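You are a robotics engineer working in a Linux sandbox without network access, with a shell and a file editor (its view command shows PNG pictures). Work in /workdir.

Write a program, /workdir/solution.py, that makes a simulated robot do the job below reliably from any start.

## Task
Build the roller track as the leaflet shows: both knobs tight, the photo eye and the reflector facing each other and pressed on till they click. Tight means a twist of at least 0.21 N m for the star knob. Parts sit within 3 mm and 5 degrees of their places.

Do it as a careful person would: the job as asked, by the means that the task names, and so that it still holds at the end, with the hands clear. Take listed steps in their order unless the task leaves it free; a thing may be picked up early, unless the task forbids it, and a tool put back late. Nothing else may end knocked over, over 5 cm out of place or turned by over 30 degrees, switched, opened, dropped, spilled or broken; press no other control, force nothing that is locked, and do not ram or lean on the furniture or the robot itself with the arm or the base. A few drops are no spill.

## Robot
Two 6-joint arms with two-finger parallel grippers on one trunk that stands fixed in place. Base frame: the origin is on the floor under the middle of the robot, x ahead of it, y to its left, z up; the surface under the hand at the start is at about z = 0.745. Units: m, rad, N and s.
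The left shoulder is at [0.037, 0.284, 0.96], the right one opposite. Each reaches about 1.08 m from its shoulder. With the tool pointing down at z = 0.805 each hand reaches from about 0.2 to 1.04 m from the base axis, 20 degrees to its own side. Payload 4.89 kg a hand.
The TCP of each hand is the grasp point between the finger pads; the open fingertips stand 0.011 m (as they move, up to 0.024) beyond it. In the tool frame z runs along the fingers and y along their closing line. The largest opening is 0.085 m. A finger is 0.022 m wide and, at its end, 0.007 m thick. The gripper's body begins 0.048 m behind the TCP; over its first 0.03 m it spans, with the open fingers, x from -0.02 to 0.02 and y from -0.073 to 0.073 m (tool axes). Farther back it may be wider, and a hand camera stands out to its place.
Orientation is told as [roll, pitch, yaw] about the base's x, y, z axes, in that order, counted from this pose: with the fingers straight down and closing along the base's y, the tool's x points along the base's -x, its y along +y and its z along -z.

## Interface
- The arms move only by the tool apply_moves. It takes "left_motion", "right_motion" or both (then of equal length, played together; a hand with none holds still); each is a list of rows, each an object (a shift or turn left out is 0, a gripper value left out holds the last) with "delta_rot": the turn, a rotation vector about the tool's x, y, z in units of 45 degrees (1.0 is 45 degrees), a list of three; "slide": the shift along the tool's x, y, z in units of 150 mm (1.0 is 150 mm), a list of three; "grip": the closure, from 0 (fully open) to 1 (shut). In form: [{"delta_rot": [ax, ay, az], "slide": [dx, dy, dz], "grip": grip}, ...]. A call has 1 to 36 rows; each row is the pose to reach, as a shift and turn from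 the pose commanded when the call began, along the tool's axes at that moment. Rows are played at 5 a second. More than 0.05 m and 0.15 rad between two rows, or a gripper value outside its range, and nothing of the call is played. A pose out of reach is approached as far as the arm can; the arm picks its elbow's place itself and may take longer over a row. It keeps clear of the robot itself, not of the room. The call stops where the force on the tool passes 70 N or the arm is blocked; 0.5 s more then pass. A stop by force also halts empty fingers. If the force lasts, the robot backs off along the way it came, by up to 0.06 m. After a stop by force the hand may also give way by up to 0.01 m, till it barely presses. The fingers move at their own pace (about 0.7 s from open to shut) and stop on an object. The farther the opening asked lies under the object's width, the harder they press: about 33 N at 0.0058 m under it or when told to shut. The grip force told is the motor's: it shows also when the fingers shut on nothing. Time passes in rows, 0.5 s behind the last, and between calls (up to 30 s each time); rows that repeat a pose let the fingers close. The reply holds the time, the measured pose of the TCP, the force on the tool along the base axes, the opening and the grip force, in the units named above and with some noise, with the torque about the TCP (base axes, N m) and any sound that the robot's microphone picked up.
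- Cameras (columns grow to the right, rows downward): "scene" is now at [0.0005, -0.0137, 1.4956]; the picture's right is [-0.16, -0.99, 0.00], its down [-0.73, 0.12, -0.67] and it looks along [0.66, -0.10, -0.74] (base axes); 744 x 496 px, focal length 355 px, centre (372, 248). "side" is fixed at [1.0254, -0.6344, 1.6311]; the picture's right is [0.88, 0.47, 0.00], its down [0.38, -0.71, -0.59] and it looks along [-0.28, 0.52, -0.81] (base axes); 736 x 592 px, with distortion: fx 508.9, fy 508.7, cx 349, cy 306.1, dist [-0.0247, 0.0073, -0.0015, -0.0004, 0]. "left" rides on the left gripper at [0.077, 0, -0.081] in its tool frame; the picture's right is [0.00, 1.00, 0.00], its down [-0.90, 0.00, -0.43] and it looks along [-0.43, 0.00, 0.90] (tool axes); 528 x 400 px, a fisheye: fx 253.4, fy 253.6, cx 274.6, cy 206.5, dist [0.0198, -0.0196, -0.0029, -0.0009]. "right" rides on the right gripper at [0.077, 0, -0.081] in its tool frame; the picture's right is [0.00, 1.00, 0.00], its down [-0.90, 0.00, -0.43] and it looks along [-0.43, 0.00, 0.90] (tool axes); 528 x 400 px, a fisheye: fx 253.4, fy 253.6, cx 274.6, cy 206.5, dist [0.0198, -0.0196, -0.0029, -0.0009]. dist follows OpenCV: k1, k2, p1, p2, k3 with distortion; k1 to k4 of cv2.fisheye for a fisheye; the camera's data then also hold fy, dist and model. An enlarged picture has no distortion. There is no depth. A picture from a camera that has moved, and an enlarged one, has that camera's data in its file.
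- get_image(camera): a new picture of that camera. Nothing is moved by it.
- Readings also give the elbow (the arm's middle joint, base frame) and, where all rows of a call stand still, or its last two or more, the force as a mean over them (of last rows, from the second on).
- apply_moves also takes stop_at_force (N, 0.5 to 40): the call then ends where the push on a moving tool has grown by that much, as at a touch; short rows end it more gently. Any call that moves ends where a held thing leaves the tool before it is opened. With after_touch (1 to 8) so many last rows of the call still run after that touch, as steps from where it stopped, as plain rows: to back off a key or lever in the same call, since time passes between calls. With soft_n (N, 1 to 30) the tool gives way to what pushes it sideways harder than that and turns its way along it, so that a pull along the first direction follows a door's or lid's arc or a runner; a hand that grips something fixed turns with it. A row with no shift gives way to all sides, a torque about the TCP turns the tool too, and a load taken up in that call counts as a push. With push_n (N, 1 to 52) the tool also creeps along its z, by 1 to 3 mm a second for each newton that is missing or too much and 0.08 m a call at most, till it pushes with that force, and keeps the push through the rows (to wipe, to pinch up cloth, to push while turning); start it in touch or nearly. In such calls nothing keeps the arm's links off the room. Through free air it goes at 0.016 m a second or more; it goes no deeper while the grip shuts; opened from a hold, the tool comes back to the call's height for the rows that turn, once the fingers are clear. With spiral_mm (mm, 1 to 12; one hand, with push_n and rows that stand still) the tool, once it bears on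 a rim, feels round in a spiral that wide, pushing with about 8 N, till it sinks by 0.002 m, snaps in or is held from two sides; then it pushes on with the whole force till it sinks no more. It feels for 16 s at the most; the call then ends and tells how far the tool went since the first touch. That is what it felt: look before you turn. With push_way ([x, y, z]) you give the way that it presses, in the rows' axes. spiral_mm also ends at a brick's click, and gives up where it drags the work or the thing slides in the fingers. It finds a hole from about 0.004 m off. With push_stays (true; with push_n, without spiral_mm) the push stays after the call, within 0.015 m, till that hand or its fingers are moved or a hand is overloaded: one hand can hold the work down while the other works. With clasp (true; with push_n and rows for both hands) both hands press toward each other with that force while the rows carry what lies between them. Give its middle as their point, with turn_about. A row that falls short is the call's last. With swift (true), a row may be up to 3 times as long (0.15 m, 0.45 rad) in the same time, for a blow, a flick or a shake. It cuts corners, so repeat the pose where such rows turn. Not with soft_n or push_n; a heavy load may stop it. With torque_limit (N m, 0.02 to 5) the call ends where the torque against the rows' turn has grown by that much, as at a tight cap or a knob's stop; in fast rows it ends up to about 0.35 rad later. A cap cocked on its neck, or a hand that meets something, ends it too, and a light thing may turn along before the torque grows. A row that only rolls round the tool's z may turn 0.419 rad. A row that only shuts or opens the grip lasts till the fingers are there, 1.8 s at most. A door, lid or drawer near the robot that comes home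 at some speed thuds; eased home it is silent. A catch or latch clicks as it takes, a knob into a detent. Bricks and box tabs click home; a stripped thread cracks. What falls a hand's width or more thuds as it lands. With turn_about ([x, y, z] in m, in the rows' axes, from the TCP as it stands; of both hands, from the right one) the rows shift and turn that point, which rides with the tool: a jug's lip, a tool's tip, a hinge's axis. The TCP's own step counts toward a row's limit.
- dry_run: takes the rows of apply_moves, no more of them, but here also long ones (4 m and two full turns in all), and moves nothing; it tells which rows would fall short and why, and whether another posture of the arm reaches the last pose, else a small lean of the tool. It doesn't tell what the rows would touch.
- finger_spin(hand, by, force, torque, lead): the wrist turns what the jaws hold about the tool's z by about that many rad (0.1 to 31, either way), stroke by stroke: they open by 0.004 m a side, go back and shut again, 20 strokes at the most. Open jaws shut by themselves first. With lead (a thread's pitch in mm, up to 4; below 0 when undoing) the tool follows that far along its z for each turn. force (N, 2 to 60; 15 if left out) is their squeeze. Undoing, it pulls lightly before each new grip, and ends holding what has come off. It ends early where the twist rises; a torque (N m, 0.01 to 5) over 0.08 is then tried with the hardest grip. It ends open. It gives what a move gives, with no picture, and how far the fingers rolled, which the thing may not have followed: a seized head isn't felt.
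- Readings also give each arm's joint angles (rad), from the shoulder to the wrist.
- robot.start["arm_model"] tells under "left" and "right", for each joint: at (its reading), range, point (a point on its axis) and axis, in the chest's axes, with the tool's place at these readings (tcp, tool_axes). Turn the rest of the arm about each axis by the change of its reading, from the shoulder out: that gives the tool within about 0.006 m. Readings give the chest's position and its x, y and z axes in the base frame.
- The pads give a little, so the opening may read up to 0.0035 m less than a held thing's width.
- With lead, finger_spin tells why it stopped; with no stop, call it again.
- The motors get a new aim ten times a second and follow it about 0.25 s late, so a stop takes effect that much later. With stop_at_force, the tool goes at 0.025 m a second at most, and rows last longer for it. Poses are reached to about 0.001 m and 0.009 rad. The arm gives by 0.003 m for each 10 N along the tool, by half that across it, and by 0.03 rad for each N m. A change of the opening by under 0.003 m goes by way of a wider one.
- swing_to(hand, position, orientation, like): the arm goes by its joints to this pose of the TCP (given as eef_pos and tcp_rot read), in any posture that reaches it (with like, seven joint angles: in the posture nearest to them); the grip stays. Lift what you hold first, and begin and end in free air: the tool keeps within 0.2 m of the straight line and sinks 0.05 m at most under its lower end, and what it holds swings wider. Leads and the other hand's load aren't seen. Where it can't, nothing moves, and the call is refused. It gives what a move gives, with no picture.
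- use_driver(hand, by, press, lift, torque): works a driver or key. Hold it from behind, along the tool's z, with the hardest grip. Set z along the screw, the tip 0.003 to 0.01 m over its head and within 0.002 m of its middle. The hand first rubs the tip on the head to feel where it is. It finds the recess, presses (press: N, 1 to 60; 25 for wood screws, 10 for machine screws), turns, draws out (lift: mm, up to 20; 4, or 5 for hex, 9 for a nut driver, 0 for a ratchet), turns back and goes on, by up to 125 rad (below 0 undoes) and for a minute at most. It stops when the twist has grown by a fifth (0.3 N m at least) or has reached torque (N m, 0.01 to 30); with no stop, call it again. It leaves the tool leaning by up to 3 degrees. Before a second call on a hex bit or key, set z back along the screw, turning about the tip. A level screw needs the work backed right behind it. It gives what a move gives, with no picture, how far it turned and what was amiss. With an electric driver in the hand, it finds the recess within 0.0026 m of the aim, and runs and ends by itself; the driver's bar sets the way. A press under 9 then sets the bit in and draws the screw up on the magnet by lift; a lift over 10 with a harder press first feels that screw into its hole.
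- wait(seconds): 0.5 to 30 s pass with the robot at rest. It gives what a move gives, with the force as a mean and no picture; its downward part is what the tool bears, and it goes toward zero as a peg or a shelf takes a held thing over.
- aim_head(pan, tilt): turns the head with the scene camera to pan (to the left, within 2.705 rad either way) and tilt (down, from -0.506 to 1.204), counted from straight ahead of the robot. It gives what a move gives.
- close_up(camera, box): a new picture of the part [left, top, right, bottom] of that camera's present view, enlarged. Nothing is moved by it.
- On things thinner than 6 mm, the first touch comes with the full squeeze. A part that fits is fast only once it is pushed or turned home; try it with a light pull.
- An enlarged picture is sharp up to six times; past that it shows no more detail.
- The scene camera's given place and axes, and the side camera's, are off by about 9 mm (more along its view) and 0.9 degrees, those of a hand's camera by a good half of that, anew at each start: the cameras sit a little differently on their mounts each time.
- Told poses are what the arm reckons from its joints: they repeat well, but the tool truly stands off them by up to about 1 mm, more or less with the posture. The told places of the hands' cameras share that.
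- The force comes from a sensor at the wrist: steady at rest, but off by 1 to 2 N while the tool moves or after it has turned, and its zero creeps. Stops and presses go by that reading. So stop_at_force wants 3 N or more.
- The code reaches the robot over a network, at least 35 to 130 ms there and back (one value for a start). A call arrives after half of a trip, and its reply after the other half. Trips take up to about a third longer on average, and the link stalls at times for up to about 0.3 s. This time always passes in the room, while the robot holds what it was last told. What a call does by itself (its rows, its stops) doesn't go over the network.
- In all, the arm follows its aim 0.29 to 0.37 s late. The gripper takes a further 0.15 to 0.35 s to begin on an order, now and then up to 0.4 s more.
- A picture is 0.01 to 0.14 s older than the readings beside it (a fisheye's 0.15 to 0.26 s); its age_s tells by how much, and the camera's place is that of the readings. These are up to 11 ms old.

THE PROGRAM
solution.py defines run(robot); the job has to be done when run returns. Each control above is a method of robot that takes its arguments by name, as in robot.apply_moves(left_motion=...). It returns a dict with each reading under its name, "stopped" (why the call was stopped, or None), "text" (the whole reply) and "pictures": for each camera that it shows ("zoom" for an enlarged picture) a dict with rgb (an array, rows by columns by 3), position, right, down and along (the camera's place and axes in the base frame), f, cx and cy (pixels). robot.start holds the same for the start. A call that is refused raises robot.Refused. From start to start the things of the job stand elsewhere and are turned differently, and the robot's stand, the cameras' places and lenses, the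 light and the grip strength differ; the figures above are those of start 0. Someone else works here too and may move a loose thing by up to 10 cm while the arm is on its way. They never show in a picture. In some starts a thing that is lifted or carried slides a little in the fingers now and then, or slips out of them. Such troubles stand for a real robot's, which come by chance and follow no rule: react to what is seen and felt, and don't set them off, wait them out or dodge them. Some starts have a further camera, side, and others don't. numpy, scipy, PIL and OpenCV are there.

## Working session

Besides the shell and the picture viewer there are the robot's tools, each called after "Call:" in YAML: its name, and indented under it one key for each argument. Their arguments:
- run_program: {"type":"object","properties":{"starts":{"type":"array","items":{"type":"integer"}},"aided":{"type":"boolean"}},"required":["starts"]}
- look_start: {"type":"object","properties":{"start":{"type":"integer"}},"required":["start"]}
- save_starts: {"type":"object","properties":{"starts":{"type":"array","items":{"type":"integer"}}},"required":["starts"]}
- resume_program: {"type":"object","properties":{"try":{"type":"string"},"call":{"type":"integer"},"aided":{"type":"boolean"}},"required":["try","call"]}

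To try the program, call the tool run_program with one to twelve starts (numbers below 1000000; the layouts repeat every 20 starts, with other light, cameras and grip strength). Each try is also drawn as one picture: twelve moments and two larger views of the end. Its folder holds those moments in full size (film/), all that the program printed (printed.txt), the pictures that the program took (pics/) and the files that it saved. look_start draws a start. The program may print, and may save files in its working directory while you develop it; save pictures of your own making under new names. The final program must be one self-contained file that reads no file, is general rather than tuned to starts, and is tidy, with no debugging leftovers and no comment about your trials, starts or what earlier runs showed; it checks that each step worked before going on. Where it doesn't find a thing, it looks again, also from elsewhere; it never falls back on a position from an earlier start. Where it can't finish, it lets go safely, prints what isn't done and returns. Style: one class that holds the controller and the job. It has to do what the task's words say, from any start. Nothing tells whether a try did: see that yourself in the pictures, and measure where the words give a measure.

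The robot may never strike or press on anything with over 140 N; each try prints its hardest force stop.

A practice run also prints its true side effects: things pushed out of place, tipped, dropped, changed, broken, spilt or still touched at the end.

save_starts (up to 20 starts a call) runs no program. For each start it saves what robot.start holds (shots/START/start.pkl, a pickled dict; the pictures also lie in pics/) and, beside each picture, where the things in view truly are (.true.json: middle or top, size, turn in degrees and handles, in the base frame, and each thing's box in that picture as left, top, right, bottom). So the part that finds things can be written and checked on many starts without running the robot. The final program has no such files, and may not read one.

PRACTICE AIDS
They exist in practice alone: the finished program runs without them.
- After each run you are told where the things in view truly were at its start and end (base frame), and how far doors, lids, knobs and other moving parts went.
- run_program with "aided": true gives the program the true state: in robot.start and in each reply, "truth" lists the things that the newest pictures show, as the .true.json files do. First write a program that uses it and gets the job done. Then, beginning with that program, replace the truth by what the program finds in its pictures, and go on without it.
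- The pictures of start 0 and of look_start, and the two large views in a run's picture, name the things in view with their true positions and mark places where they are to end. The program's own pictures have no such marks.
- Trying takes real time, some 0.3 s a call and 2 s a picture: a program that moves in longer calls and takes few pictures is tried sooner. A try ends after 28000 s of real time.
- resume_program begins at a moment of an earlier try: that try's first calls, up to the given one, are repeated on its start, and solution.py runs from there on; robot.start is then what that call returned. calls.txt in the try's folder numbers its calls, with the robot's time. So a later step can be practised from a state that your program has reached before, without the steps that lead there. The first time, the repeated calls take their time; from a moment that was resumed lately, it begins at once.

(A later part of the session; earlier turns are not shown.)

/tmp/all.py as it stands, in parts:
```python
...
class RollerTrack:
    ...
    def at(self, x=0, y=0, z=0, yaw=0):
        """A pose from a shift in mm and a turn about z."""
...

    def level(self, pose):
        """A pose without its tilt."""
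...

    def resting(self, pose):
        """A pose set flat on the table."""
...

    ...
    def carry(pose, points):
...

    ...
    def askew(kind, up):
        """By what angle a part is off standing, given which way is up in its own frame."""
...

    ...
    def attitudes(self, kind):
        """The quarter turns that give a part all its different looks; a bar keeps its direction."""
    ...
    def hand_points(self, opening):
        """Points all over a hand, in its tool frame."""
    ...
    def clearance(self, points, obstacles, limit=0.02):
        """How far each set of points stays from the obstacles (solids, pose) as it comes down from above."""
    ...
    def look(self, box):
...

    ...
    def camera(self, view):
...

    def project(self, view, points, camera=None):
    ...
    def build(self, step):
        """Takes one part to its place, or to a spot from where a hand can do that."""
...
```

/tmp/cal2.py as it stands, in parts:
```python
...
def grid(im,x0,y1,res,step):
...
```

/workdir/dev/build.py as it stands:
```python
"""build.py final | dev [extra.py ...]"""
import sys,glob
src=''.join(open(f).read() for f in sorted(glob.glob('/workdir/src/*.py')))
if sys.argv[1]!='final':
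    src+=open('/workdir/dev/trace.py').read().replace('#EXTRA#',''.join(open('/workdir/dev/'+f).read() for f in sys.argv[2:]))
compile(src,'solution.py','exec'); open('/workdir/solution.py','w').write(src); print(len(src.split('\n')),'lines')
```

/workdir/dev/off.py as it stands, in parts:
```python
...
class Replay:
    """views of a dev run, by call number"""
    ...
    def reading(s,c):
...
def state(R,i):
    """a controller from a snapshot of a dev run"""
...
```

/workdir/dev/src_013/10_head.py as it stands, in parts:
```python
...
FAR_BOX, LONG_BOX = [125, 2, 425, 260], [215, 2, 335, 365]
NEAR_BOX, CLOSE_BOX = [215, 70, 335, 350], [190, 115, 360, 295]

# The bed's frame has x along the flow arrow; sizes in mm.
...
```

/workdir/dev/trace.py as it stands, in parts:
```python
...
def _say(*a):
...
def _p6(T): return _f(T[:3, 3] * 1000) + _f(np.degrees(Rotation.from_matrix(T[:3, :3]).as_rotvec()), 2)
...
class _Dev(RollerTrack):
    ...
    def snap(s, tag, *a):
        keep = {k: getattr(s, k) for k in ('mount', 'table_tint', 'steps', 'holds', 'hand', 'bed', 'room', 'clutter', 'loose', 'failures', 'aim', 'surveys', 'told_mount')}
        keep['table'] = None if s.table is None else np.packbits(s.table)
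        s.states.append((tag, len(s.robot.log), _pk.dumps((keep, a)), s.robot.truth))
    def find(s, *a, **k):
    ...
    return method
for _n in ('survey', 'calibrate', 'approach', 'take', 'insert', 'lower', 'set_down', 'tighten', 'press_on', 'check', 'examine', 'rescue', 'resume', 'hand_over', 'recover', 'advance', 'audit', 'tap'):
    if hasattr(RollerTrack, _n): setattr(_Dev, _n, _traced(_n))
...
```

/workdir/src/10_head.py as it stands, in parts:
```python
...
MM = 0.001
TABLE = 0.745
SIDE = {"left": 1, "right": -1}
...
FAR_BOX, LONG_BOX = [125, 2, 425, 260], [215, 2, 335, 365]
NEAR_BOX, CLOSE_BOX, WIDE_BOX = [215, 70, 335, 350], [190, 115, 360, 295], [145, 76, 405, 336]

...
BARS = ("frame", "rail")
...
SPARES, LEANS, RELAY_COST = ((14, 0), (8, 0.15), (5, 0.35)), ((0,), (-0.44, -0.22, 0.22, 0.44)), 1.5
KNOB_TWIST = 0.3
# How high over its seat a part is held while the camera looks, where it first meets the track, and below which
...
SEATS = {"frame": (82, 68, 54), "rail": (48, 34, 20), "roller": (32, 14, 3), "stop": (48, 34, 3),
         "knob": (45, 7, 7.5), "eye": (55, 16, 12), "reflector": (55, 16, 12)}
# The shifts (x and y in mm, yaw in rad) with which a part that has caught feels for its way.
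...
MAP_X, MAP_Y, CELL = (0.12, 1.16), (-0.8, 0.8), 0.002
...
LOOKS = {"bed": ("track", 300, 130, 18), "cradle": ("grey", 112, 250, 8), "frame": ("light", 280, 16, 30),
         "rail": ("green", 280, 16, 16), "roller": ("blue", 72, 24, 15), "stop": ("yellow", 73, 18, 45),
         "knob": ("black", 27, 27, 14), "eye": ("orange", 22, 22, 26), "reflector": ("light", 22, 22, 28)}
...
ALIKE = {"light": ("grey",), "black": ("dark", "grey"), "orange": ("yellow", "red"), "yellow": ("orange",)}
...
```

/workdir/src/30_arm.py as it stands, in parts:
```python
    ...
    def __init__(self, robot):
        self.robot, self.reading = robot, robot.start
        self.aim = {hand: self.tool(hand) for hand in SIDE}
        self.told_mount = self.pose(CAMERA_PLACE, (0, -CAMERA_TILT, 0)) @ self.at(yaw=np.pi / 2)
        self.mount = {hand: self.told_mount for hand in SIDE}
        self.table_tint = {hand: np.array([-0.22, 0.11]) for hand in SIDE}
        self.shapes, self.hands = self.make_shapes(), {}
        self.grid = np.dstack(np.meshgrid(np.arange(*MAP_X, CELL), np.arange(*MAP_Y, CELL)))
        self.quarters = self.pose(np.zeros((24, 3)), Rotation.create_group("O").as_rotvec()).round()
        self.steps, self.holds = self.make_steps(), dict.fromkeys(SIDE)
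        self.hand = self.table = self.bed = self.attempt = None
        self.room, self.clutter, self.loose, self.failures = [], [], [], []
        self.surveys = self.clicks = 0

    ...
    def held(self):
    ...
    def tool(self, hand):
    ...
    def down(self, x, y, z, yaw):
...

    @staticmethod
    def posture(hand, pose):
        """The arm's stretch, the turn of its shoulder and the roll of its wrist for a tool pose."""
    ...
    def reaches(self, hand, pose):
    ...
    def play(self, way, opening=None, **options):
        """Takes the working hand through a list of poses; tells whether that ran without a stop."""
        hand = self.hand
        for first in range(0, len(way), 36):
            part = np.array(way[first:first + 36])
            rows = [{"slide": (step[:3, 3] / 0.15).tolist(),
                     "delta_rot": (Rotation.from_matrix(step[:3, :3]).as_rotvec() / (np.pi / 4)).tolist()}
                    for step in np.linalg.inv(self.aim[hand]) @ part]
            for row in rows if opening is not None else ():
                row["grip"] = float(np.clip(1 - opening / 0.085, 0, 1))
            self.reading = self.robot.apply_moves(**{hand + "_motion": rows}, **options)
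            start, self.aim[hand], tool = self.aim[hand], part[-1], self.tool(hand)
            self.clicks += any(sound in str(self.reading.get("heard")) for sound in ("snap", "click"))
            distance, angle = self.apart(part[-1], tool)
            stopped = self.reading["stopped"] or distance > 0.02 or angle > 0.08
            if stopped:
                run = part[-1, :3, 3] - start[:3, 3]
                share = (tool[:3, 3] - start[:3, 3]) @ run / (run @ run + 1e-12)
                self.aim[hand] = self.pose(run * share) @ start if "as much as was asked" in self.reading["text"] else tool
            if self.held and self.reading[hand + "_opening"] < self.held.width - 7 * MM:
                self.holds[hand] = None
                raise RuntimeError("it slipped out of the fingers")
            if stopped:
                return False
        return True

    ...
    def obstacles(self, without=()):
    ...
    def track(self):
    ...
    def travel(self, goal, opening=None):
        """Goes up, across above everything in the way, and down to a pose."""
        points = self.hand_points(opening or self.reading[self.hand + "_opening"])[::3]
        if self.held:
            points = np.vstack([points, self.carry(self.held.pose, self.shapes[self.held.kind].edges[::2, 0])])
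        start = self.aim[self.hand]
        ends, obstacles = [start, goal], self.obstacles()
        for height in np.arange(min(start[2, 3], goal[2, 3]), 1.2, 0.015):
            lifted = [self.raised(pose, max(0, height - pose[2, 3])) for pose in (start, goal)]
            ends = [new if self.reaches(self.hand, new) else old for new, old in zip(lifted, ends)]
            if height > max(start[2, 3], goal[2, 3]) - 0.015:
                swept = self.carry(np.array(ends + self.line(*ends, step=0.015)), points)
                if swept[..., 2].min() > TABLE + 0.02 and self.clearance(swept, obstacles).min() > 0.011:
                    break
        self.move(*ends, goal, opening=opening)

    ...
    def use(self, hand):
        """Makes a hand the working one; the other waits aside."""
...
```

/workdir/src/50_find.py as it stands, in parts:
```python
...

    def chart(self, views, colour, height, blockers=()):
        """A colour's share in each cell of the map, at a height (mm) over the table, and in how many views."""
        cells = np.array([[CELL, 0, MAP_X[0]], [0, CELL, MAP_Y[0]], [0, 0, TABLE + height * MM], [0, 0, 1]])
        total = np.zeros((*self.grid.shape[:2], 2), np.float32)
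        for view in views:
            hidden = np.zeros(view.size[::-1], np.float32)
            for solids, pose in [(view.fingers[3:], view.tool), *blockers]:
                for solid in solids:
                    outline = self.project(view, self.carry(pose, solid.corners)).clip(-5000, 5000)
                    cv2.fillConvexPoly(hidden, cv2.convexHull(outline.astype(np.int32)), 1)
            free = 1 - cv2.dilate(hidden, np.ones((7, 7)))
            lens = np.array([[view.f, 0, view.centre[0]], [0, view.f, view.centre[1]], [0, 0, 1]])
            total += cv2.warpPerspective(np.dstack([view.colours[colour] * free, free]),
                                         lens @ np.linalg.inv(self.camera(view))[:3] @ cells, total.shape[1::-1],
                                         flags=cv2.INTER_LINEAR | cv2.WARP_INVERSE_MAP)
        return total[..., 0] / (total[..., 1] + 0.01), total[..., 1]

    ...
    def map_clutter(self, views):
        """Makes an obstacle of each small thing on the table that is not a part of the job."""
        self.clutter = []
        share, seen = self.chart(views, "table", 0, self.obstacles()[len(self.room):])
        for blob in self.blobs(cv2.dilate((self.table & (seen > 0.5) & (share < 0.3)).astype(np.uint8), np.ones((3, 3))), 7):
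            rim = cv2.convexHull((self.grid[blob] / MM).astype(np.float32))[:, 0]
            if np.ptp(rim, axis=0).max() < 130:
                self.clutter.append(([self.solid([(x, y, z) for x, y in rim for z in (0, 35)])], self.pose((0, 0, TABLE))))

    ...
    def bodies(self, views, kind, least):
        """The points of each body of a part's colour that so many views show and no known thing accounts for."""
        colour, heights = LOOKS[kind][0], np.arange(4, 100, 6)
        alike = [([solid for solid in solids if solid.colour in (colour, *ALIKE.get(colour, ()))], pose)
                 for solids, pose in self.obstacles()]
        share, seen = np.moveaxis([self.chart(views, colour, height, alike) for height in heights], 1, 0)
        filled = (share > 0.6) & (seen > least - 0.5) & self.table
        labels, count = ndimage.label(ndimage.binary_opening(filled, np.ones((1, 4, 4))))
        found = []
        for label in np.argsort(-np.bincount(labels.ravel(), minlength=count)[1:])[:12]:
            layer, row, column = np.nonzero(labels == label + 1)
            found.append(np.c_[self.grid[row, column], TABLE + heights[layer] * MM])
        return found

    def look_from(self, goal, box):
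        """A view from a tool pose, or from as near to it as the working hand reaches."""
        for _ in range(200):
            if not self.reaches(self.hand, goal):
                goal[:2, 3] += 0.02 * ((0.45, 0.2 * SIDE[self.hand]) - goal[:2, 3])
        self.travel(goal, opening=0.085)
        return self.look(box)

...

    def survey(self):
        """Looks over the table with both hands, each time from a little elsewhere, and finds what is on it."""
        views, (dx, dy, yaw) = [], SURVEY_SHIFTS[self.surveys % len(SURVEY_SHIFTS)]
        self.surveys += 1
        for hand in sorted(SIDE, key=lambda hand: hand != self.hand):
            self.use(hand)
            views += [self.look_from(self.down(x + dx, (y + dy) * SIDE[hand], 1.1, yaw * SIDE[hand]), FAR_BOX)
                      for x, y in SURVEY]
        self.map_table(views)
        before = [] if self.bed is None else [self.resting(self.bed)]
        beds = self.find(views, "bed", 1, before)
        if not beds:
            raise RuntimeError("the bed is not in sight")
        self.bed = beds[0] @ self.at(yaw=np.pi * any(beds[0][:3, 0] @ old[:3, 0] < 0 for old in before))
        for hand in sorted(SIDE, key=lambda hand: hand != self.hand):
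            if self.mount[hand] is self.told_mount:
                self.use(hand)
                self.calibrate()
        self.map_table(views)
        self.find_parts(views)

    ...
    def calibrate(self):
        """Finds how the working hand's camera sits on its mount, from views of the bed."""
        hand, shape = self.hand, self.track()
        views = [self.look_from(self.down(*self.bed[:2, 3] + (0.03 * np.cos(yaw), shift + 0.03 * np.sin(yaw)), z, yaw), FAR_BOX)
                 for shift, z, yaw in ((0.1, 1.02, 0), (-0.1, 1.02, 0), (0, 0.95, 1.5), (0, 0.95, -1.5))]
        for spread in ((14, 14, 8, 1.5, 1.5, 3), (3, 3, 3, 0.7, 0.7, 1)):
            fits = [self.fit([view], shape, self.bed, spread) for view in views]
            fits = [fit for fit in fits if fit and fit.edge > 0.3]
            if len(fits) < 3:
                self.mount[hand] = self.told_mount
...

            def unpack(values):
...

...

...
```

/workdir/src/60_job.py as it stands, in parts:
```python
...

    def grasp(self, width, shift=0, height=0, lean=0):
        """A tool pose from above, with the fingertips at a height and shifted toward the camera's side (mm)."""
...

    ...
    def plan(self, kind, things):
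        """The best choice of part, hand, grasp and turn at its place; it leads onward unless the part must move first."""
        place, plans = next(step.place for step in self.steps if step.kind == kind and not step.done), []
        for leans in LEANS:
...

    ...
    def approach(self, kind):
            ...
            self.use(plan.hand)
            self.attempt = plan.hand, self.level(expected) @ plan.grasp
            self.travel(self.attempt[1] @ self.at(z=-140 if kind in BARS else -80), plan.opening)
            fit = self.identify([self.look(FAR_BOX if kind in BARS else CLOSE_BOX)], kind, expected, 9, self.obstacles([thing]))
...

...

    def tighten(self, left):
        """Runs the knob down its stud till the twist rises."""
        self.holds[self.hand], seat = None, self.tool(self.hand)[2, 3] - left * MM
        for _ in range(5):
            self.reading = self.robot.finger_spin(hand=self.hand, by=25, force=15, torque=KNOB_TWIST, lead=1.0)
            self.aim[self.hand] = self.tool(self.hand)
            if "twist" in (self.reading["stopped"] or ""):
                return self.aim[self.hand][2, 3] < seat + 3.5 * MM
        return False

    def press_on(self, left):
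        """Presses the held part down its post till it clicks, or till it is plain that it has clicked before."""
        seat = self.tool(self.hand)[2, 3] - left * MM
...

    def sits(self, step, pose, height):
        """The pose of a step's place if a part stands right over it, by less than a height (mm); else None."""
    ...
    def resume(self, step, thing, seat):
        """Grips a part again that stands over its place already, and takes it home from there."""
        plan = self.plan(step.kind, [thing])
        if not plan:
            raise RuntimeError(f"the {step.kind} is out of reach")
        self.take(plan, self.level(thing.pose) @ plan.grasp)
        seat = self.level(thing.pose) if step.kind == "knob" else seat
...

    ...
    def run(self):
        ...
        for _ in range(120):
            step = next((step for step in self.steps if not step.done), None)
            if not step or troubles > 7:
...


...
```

View /tmp/m.png

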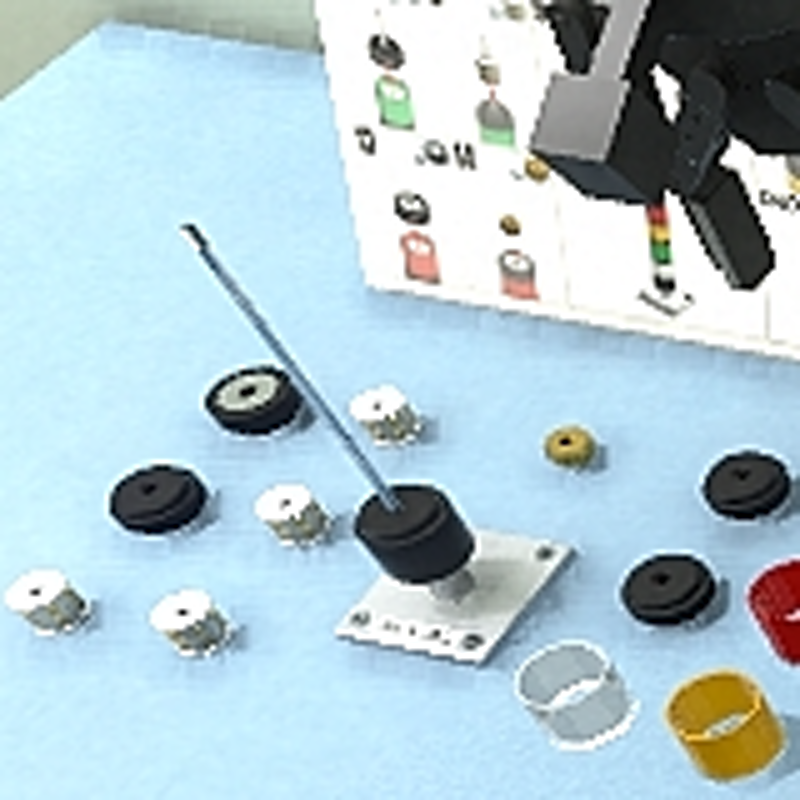

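```bash
cd /workdir && python3 - <<'E'
import numpy as np
P=np.array([-0.009, 0.0186, 1.4849]);r=np.array([0.2349,-0.972,0]);d=np.array([-0.7977,-0.1928,-0.5713]);a=np.array([0.5553,0.1342,-0.8207])
ray=lambda u,v:a+r*(u-372)/367.8+d*(v-248)/367.8
b=ray(131,179.4); B=P+b*(0.75-P[2])/b[2]; t=ray(77.6,105.6); k=(B-P)[:2]@t[:2]/(t[:2]@t[:2]); print(B,P+k*t,(P+k*t)[2]-.745)
E
sed -n '44,66p' runs/016_start52/dev.txt | head -0; n=$(grep -n '> lower' runs/016_start52/dev.txt | head -1 | cut -d: -f1); sed -n "$((n-2)),$((n+24))p" runs/016_start52/dev.txt | cut -c1-150; n=$(grep -n '> lower' runs/016_start47/dev.txt | head -1 | cut -d: -f1); sed -n "$((n-2)),$((n+18))p" runs/016_start47/dev.txt | cut -c1-150
```

```text
[0.55715476 0.84911664 0.75      ] [0.55909207 0.84778935 0.98117684] 0.236176844875153
  #48 r   (425.3 110.4 131.6) F(-0.3 0.1 -4.0) T(-0.02 -0.04 0.00) o16.0 g22 
  #49 r  {'stop_at_force': 6} (425.5 110.3 126.5) F(0.1 0.2 -3.7) T(-0.02 0.02 0.01) o16.0 g22 
> lower  t=149
  #50 r  {'stop_at_force': 4} (426.0 110.6 98.4) F(0.7 0.6 -4.2) T(0.00 -0.12 0.07) o16.0 g22 stopped in row 17 (right hand): FORCE
  #51 r   (426.1 110.6 98.6) F(0.4 0.3 -5.7) T(-0.05 0.02 0.01) o16.0 g22 
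  #52 r  {'stop_at_force': 4} (426.0 110.6 98.3) F(0.1 0.1 -3.3) T(-0.02 -0.09 0.00) o16.0 g22 stopped in row 3 (right hand): FORCE
  #53 r   (426.1 110.7 98.5) F(0.0 -2.9 -4.9) T(-0.07 -0.03 0.01) o16.0 g21 
  #54 r  {'stop_at_force': 4} (426.1 111.1 75.6) F(0.7 -0.2 -4.9) T(0.02 -0.03 0.04) o16.0 g22 stopped in row 15 (right hand): FORCE
  #55 r   (426.0 111.2 75.9) F(0.3 -2.8 -4.8) T(-0.01 -0.10 0.06) o16.0 g21 
  #56 r  {'stop_at_force': 4} (426.0 110.9 70.6) F(0.4 -0.7 -3.5) T(0.06 0.03 0.04) o16.0 g22 stopped in row 5 (right hand): FORCE
  #57 r   (425.9 110.9 71.1) F(0.6 -3.3 -4.4) T(0.04 0.01 0.09) o16.0 g22 
  #58 r  {'stop_at_force': 4} (426.0 110.8 67.6) F(0.5 0.2 -5.9) T(-0.01 -0.08 0.04) o16.0 g22 stopped in row 5 (right hand): FORCE
  #59 r   (426.2 111.0 69.2) F(0.3 -3.2 -5.7) T(-0.02 -0.05 0.06) o16.0 g22 
  #60 r  {'stop_at_force': 4} (425.9 111.1 68.1) F(0.2 -0.9 -3.7) T(0.03 -0.01 0.10) o16.0 g22 stopped in row 3 (right hand): FORCE
  #61 r   (425.9 111.1 68.6) F(0.4 -3.1 -4.2) T(-0.03 0.01 0.05) o16.0 g22 
  #62 r  {'stop_at_force': 4} (426.0 111.1 67.7) F(0.1 -3.6 -3.7) T(0.01 -0.08 0.06) o16.0 g22 stopped in row 3 (right hand): FORCE
  #63 r   (425.8 110.9 69.3) F(-0.1 -0.6 -3.7) T(0.00 -0.03 0.06) o16.0 g21 
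  #64 r  {'stop_at_force': 4} (425.9 110.4 66.7) F(0.1 0.1 -3.9) T(-0.02 -0.02 0.00) o16.0 g22 stopped in row 4 (right hand): FORCE
< LEFT frame 10.5
  #65 r   (425.9 110.5 67.1) F(0.2 -0.2 0.0) T(0.03 0.03 0.01) o23.7 g0 
  #66 r   (425.8 110.5 137.0) F(0.0 -0.1 0.1) T(0.02 0.00 0.00) o23.7 g0 
> check frame t=176
    fit track d(0.1 0.1 -0.3)(-0.10 -0.03 -0.06) e0.78 c1.00 m1.42 n359
    fit frame d(0.9 -0.9 0.7)(-0.90 -0.06 -0.04) e0.84 c1.00 m1.47 n499
> advance frame t=176
> approach frame t=176
plan frame right (583.2 -63.7 745.0)(0.03 -0.00 5.49) (0.0 0.0 38.1)(180.00 -0.00 0.00) o30 c-0.24 
  #48 r   (439.7 19.2 132.6) F(-0.6 1.7 -3.5) T(-0.21 -0.10 0.01) o16.0 g25 
  #49 r  {'stop_at_force': 6} (439.8 19.2 126.6) F(-0.3 -0.3 -4.3) T(0.04 -0.03 0.00) o16.0 g26 
> lower  t=150
  #50 r  {'stop_at_force': 4} (439.9 19.0 98.2) F(0.9 0.5 1.6) T(-0.13 0.30 0.05) o16.0 g26 stopped in row 17 (right hand): FORCE
  #51 r   (439.9 18.9 98.2) F(1.3 0.9 -4.5) T(-0.09 0.10 0.01) o16.0 g26 
  #52 r  {'stop_at_force': 4} (439.8 19.1 90.5) F(-0.7 0.6 -6.8) T(-0.06 -0.20 0.00) o16.0 g26 stopped in row 6 (right hand): FORCE
  #53 r   (439.8 19.1 90.6) F(0.0 0.4 -9.4) T(-0.02 -0.03 0.01) o16.0 g26 
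  #54 r  {'stop_at_force': 4} (439.7 19.1 78.7) F(-0.9 -0.6 -4.0) T(0.07 -0.06 0.02) o16.0 g26 stopped in row 9 (right hand): FORCE
  #55 r   (439.7 18.9 79.8) F(-0.3 -0.5 -3.8) T(0.05 -0.01 0.00) o16.0 g26 
  #56 r  {'stop_at_force': 4} (439.4 18.8 67.2) F(0.9 0.4 -6.3) T(0.00 0.00 -0.01) o16.0 g26 stopped in row 9 (right hand): FORCE
  #57 r   (439.6 18.8 68.0) F(1.1 -0.5 -4.4) T(0.06 0.20 0.02) o16.0 g26 
  #58 r  {'stop_at_force': 4} (439.7 18.9 66.5) F(-1.0 0.1 -4.6) T(0.04 -0.18 0.00) o16.0 g26 stopped in row 3 (right hand): FORCE
  #59 r   (439.5 18.8 67.6) F(-1.0 0.2 -3.0) T(-0.03 -0.10 0.01) o16.0 g26 
  #60 r  {'stop_at_force': 4} (440.0 18.2 63.1) F(0.4 -0.3 -4.8) T(0.07 -0.01 0.00) o16.0 g26 stopped in row 4 (right hand): FORCE
  #61 r   (439.9 18.2 64.8) F(-0.1 -0.4 -4.1) T(0.06 -0.02 -0.01) o16.0 g26 
  #62 r  {'stop_at_force': 4} (439.9 18.1 62.4) F(-0.8 0.5 -4.2) T(-0.06 -0.14 0.00) o16.0 g26 stopped in row 4 (right hand): FORCE
  #63 r   (440.1 17.7 63.2) F(-0.5 1.3 -3.4) T(-0.10 -0.09 0.06) o16.0 g26 
  #64 r  {'stop_at_force': 4} (440.4 17.8 56.6) F(-0.1 0.0 -2.7) T(0.07 -0.19 0.03) o16.0 g26 stopped in row 7 (right hand): FORCE
< LEFT frame 0.4
  #65 r   (440.3 17.8 56.5) F(0.3 0.2 0.2) T(-0.04 0.04 0.00) o23.7 g0 
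  #66 r   (440.4 17.9 126.5) F(0.4 -0.5 -0.2) T(0.06 0.04 -0.02) o23.7 g0 
```

```bash
cd /workdir && python3 - <<'E'
def sub(p, old, new):
    s=open(p).read(); assert s.count(old)==1,(p,old,s.count(old)); open(p,'w').write(s.replace(old,new))
def between(p,a,b,new):
    s=open(p).read(); i=s.index(a); j=s.index(b,i); open(p,'w').write(s[:i]+new+s[j:])
F='src/50_find.py'
between(F,"    def chart(","    @staticmethod\n    def blobs",'''    def chart(self, views, colour, height, blockers=(), alike=None):
        """A colour's share in each cell of the map at some heights (mm) over the table, and in how many views.
        What the blockers cover does not count; with alike, only where their uppermost solid has such a colour."""
        covers = sorted(((self.carry(pose, solid.corners), not alike or solid.colour in alike)
                         for solids, pose in blockers for solid in solids), key=lambda cover: cover[0][:, 2].max())
        total = np.zeros((np.size(height), *self.grid.shape[:2], 2), np.float32)
        for view in views:
            hidden = np.zeros(view.size[::-1], np.float32)
            for corners, hides in covers + [(self.carry(view.tool, solid.corners), True) for solid in view.fingers[3:]]:
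                outline = self.project(view, corners).clip(-5000, 5000)
                cv2.fillConvexPoly(hidden, cv2.convexHull(outline.astype(np.int32)), int(hides))
            free = 1 - cv2.dilate(hidden, np.ones((7, 7)))
            lens = np.array([[view.f, 0, view.centre[0]], [0, view.f, view.centre[1]], [0, 0, 1]])
            for layer, z in zip(total, np.atleast_1d(height)):
                cells = np.array([[CELL, 0, MAP_X[0]], [0, CELL, MAP_Y[0]], [0, 0, TABLE + z * MM], [0, 0, 1]])
                layer += cv2.warpPerspective(np.dstack([view.colours[colour] * free, free]),
                                             lens @ np.linalg.inv(self.camera(view))[:3] @ cells, layer.shape[1::-1],
                                             flags=cv2.INTER_LINEAR | cv2.WARP_INVERSE_MAP)
        return (total[..., 0] / (total[..., 1] + 0.01)).squeeze(), total[..., 1].squeeze()

''')
sub(F,'''                self.clutter.append(([self.solid([(x, y, z) for x, y in rim for z in (0, 35)])], self.pose((0, 0, TABLE))))''',
'''                solid = self.solid([(x, y, z) for x, y in rim for z in (0, 35)], "any")
                self.clutter.append(([solid], self.pose((0, 0, TABLE))))''')
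between(F,"        alike = [([solid for solid","        filled =",'''        share, seen = self.chart(views, colour, heights, self.obstacles()[len(self.room):],
                                 (colour, "any", *ALIKE.get(colour, ())))
''')
between(F,"    def look_from(","    def survey(",'''    def go_near(self, goal):
        """Takes the open hand to a pose, or as near to it as it reaches and the room allows."""
        for _ in range(200):
            if not self.reaches(self.hand, goal) or self.clearance(self.carry(goal, self.hand_points(0.085)), self.room) < 0.02:
                goal[:2, 3] += 0.02 * ((0.45, 0.2 * SIDE[self.hand]) - goal[:2, 3])
        try:
            self.travel(goal, opening=0.085)
        except RuntimeError:
            if self.reading["stopped"]:
                raise

    def look_from(self, goal):
        self.go_near(goal)
        return self.look(FAR_BOX)

    def look_around(self, point, radius):
        """Slanting views of what lies round a point from four sides, from high enough to clear all on the table."""
        def stations(hand):
            ahead = self.posture(hand, self.down(*point, 0))[1]
            back = self.pose(-self.carry(self.told_mount, np.array([0, 0, LOOK_DISTANCE]))[0])
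            return [self.down(*point, ahead + yaw) @ back for yaw in np.array([-3, -1, 1, 3]) * np.pi / 4]

        self.use(max(SIDE, key=lambda hand: sum(self.reaches(hand, goal) for goal in stations(hand))
                     + 0.5 * (hand == self.hand) + 0.1 * SIDE[hand] * point[1]))
        lens, views = self.robot.start["pictures"][self.hand], []
        half = lens["f"] * radius / LOOK_DISTANCE
        for goal in stations(self.hand):
            self.go_near(goal)
            ray = self.carry(np.linalg.inv(self.tool(self.hand) @ self.mount[self.hand]), point)[0]
            middle = (lens["cx"], lens["cy"]) + lens["f"] * np.arctan(ray[:2] / ray[2])
            middle = middle.clip(half, np.array(lens["rgb"].shape[1::-1]) - half)
            views.append(self.look(np.r_[middle - half, middle + half].round().astype(int).tolist()))
        return views

    def recognise(self, views, kind, point):
        """The best fit of a part near a point, however it lies, or over its place in the track."""
        shape, guided = self.shapes[kind], SEATS[kind][2]
        place = self.bed @ self.next_step(kind).place @ self.at(z=guided / 2)
        fits = [self.fit(views, shape, place, (3, 3, guided / 2 + 1, 2, 3, 3), self.obstacles(), place)]
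        near = [body for body in self.bodies(views, kind, 2) if np.hypot(*(body - point).T[:2]).min() < 0.08]
        for body in near[:2]:
            middle = np.percentile(body, (2, 98), axis=0).mean(0)
            across = np.linalg.svd((body - middle)[:, :2], full_matrices=False)[2][0]
            slope = np.polyfit(body[:, :2] @ across, body[:, 2], 1)[0] * (LOOKS[kind][1] > 60)
            frame = self.pose(middle, (0, 0, np.arctan2(*across[::-1]))) @ self.pose(turn=(0, -np.arctan(slope), 0))
            spread = (25, 8, 12, 30, 6, 4) if kind in BARS else (12, 12, 12, 25, 25, 20 if LOOKS[kind][1] > 60 else 45)
            fits += [self.fit(views, shape, frame @ turn @ self.pose(-shape.middle), spread, self.obstacles(), frame)
                     for turn in self.attitudes(kind)]
        return max((fit for fit in fits if fit and fit.edge > 0.4 and fit.colour > 0.4),
                   key=lambda fit: np.sqrt(fit.count) * (fit.merit - 0.5), default=None)

    def examine(self, kind, spot):
        """Looks closely for a part near a spot. It is a stray unless it stands on the table."""
        point = np.append(spot[:2], TABLE + 0.03)
        fit = self.recognise(self.look_around(point, 0.19 if kind in BARS else 0.1), kind, point)
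        if fit:
            height = self.carry(fit.pose, self.shapes[kind].corners)[:, 2].min() - TABLE
            stray = self.askew(kind, fit.pose[2, :3]) > 0.13 or height > (9 if kind == "roller" else 3) * MM
            pose = fit.pose if stray else self.level(fit.pose) if kind == "roller" else self.resting(fit.pose)
            self.loose.append(Record(kind=kind, pose=pose, stray=stray, sure=True))

    def search(self, views, kind, count):
        """Looks for missing parts wherever their colour shows, first near where the last part was handled."""
        spots, count = [body.mean(0)[:2] for body in self.bodies(views, kind, 1)], count + len(self.loose)
        if self.trail is not None:
            spots.sort(key=lambda spot: np.linalg.norm(spot - self.trail))
            spots.insert(sum(np.linalg.norm(spot - self.trail) < 0.15 for spot in spots[:2]), self.trail)
        for spot in spots[:count - len(self.loose) + 4]:
            if len(self.loose) < count:
                self.examine(kind, spot)

    def find_parts(self, views):
        """Finds the parts that are still to be built in; those that are new or missing get a closer look."""
        built = [(self.shapes[step.kind].solids, self.bed @ step.place) for step in self.steps if step.done]
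        wanted = Counter(["cradle"] + [step.kind for step in self.steps if not step.done])
        known, self.loose, self.clutter, doubtful = self.loose, [], self.foreign, []
        for kind, count in wanted.items():
            before = [thing.pose for thing in known if thing.kind == kind and thing.sure and not thing.stray]
            for pose in self.find(views, kind, count, before, built):
                sure = self.trail is None or kind == "cradle" or any(np.hypot(*(pose - old)[:2, 3]) < 0.008 for old in before)
                (self.loose if sure else doubtful).append(Record(kind=kind, pose=pose, stray=False, sure=True))
        for thing in doubtful:
            self.examine(thing.kind, thing.pose[:2, 3])
        for kind, count in (wanted - Counter(["cradle"] + [thing.kind for thing in self.loose])).items():
            self.search(views, kind, count)
        self.map_clutter(views)
        if len(self.loose) == sum(wanted.values()):
            self.foreign = self.clutter

''')
sub(F,"yaw * SIDE[hand]), FAR_BOX)","yaw * SIDE[hand]))")
sub(F,"z, yaw), FAR_BOX)","z, yaw))")
H='src/10_head.py'
sub(H,"NEAR_BOX, CLOSE_BOX, WIDE_BOX = [215, 70, 335, 350], [190, 115, 360, 295], [145, 76, 405, 336]","NEAR_BOX, CLOSE_BOX = [215, 70, 335, 350], [190, 115, 360, 295]\nLOOK_DISTANCE = 0.42")
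sub(H,'"knob": (45, 7, 7.5)','"knob": (45, 7, 8.5)')
sub(H,"KNOB_TWIST = 0.3","KNOB_TWIST, KNOB_PITCH = 0.3, 1.0")
A='src/30_arm.py'
sub(A,"self.hand = self.table = self.bed = self.attempt = None","self.hand = self.table = self.bed = self.attempt = self.trail = None")
sub(A,"self.room, self.clutter, self.loose, self.failures = [], [], [], []","self.room, self.foreign, self.clutter, self.loose, self.failures = [], [], [], [], []")
sub(A,"            if self.held and self.reading[hand","            if self.held:\n                self.trail = tool[:2, 3]\n            if self.held and self.reading[hand")
J='src/60_job.py'
sub(J,"    def grasp(self, width",'''    def next_step(self, kind=None):
        return next((step for step in self.steps if not step.done and kind in (None, step.kind)), None)

    def grasp(self, width''')
sub(J,"place, plans = next(step.place for step in self.steps if step.kind == kind and not step.done), []","place, plans = self.next_step(kind).place, []")
sub(J,"step = next((step for step in self.steps if not step.done), None)","step = self.next_step()")
sub(J,"            self.attempt = plan.hand, self.level(expected) @ plan.grasp\n","            self.attempt, self.trail = (plan.hand, self.level(expected) @ plan.grasp), expected[:2, 3]\n")
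between(J,"    def tighten(","    def press_on(",'''    def tighten(self, left):
        """Runs the knob down its stud till the twist rises; tells whether it had come all the way by then."""
        self.holds[self.hand] = None
        for _ in range(5):
            self.reading = self.robot.finger_spin(hand=self.hand, by=25, force=15, torque=KNOB_TWIST, lead=KNOB_PITCH)
            self.aim[self.hand] = self.tool(self.hand)
            left -= self.reading["fingers rolled"] / (2 * np.pi) * KNOB_PITCH
            if "twist" in (self.reading["stopped"] or ""):
                return left < 3.5
        return False

''')
sub(J,'''        plan = self.plan(step.kind, [thing])
        if not plan:
            raise RuntimeError(f"the {step.kind} is out of reach")
''','''        if step.kind in BARS + ("roller", "stop") and self.sits(step, thing.pose, 2.5) is not None:
            self.loose, step.done = [other for other in self.loose if other is not thing], True
            return
        plan = self.plan(step.kind, [thing])
        if not plan:
            raise RuntimeError(f"the {step.kind} is out of reach")
''')
sub('dev/trace.py',"'surveys', 'told_mount')","'surveys', 'told_mount', 'foreign', 'trail')")
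sub('dev/trace.py',"'hand_over', 'recover',","'hand_over', 'search', 'recover',")
E
python3 dev/build.py dev
cat > dev/x_drop.py <<'E'
import os as _os
class _Exp(_Dev):
    """practice only: lets chosen parts fall during a carry, to exercise the recovery"""
    PLAN = None
    def __init__(s, robot):
        super().__init__(robot)
        s.rng = np.random.default_rng(int(abs(robot.start['left_eef_pos'][0] * 1e4 + robot.start['right_eef_pos'][1] * 1e6 + robot.start['pictures']['scene']['position'][0] * 1e7)))
        s.drops = set(s.rng.choice(14, _DROPS, replace=False, p=np.array(_WEIGHTS) / sum(_WEIGHTS)).tolist()); s.armed = None
        _say('DROPS', s.drops)
    def insert(s, place):
        i = [k for k, st in enumerate(s.steps) if not st.done][0]
        if i in s.drops:
            s.drops.discard(i); s.armed = s.rng.choice(['carry', 'carry', 'over', 'low'], p=_WHERE)
        return super().insert(place)
    def play(s, way, opening=None, **o):
        if s.armed and s.held:
            kind = s.armed
            if kind == 'low' and 'stop_at_force' not in o: return super().play(way, opening, **o)
            s.armed = None
            n = len(way); k = {'carry': int(n * s.rng.uniform(0.3, 0.85)), 'over': n - 1, 'low': 0}[kind]
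            first = max(0, k - 28)
            if first: super().play(way[:first], opening)
            part = np.array(way[first:k + 4]); hand = s.hand
            rows = [{"slide": (st[:3, 3] / 0.15).tolist(), "delta_rot": (Rotation.from_matrix(st[:3, :3]).as_rotvec() / (np.pi / 4)).tolist()} for st in np.linalg.inv(s.aim[hand]) @ part]
            rows += [dict(rows[-1])] * 3
            for r in rows[max(0, k - first - 2):]: r['grip'] = float(np.clip(1 - (s.held.width + 0.012) / 0.085, 0, 1))
            _say('DROP', s.held.kind, kind, _p6(way[k]))
            s.reading = s.robot.apply_moves(**{hand + '_motion': rows}); s.aim[hand] = s.tool(hand)
            s.trail = way[k][:2, 3].copy(); s.holds[hand] = None
            raise RuntimeError('it slipped out of the fingers (practice)')
        return super().play(way, opening, **o)
_DROPS, _WEIGHTS, _WHERE = 4, [2, 2, .8, .8, .8, .8, .8, 3, 2, 2, 1.5, 1.5, 2, 2], [.25, .25, .35, .15]
_MAIN = _Exp
E
cat > /tmp/fp.py <<'E'
exec(open('/workdir/dev/off.py').read())
# place hypothesis on views with and without the part
for d in sys.argv[1:]:
    R=Replay(d); state(R,0); out=[]
    for i,s in enumerate(R.states):
        if s[0]!='check': continue
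        t,tag,call,a,truth=state(R,i); v=R.view(t,call+1); st=t.next_step()
        for present in (1,0):
            if not present:
                st.done=True; st=t.next_step()
                if not st: continue
            g=SEATS[st.kind][2]; place=t.bed@st.place@t.at(z=g/2)
            fit=t.fit([v],t.shapes[st.kind],place,(3,3,g/2+1,2,3,3),t.obstacles(),place)
            out.append('%s%s:%s'%('+' if present else '-',st.kind[:3],fit and '%.2f/%.2f'%(fit.edge,fit.colour)))
    print(d[-2:],*out)
E
OMP_NUM_THREADS=1 python3 /tmp/fp.py 016_start48 016_start52 016_start58
```

```text
1398 lines
48 +fra:0.88/0.94 -fra:0.29/0.00 +fra:0.87/0.94 -rol:0.76/0.00 +rol:0.73/0.99 -rol:0.23/0.00 +rol:0.77/1.00 -rol:0.20/0.00 +rol:0.72/0.99 -rol:0.22/0.00 +rol:0.75/1.00 -rol:0.25/0.00 +rol:0.74/1.00 -sto:0.12/0.00 +sto:0.71/1.00 -rai:0.78/0.00 +rai:0.89/1.00 -rai:0.27/0.00 +rai:0.91/1.00 -kno:0.15/0.00 +kno:0.66/0.90 -kno:0.13/0.01 +kno:0.72/0.88 -eye:None +eye:0.78/0.98 -ref:0.26/0.00 +ref:0.81/0.99
52 +fra:0.80/1.00 -fra:0.27/0.00 +fra:0.85/1.00 -rol:0.77/0.00 +rol:0.71/0.91 -rol:0.26/0.00 +rol:0.64/0.96 -rol:0.19/0.00 +rol:0.66/0.97 -rol:0.20/0.00 +rol:0.69/0.98 -rol:0.30/0.00 +rol:0.75/1.00 -sto:0.27/0.00 +sto:0.74/1.00 -rai:0.79/0.00 +rai:0.87/1.00 -rai:0.22/0.00 +rai:0.89/1.00 -kno:0.16/0.01 +kno:0.68/0.85 -kno:0.29/0.00 +kno:0.54/0.26 -eye:None +eye:0.77/0.98 -ref:0.24/0.00 +ref:0.81/1.00
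58 +fra:0.75/1.00 -fra:0.26/0.04 +fra:0.75/1.00 -rol:0.66/0.00 +rol:0.69/0.86 -rol:0.28/0.00 +rol:0.70/1.00 -rol:0.21/0.00 +rol:0.69/0.99 -rol:0.22/0.00 +rol:0.69/0.99 -rol:0.24/0.00 +rol:0.71/0.83 -sto:0.14/0.00 +sto:0.73/1.00 -rai:0.75/0.00 +rai:0.83/1.00 -rai:0.27/0.00 +rai:0.81/1.00 -kno:0.14/0.00 +kno:0.50/0.85 -kno:0.29/0.26 +kno:0.65/0.85 -eye:None +eye:0.75/0.97 -ref:0.29/0.00 +ref:0.85/0.97
```

```bash
cd /workdir && sed -i 's/fit.edge > 0.4 and fit.colour > 0.4),/fit.edge > 0.4 and fit.colour > 0.3),/' src/50_find.py && python3 dev/build.py dev x_drop.py
```

```text
1431 lines
```

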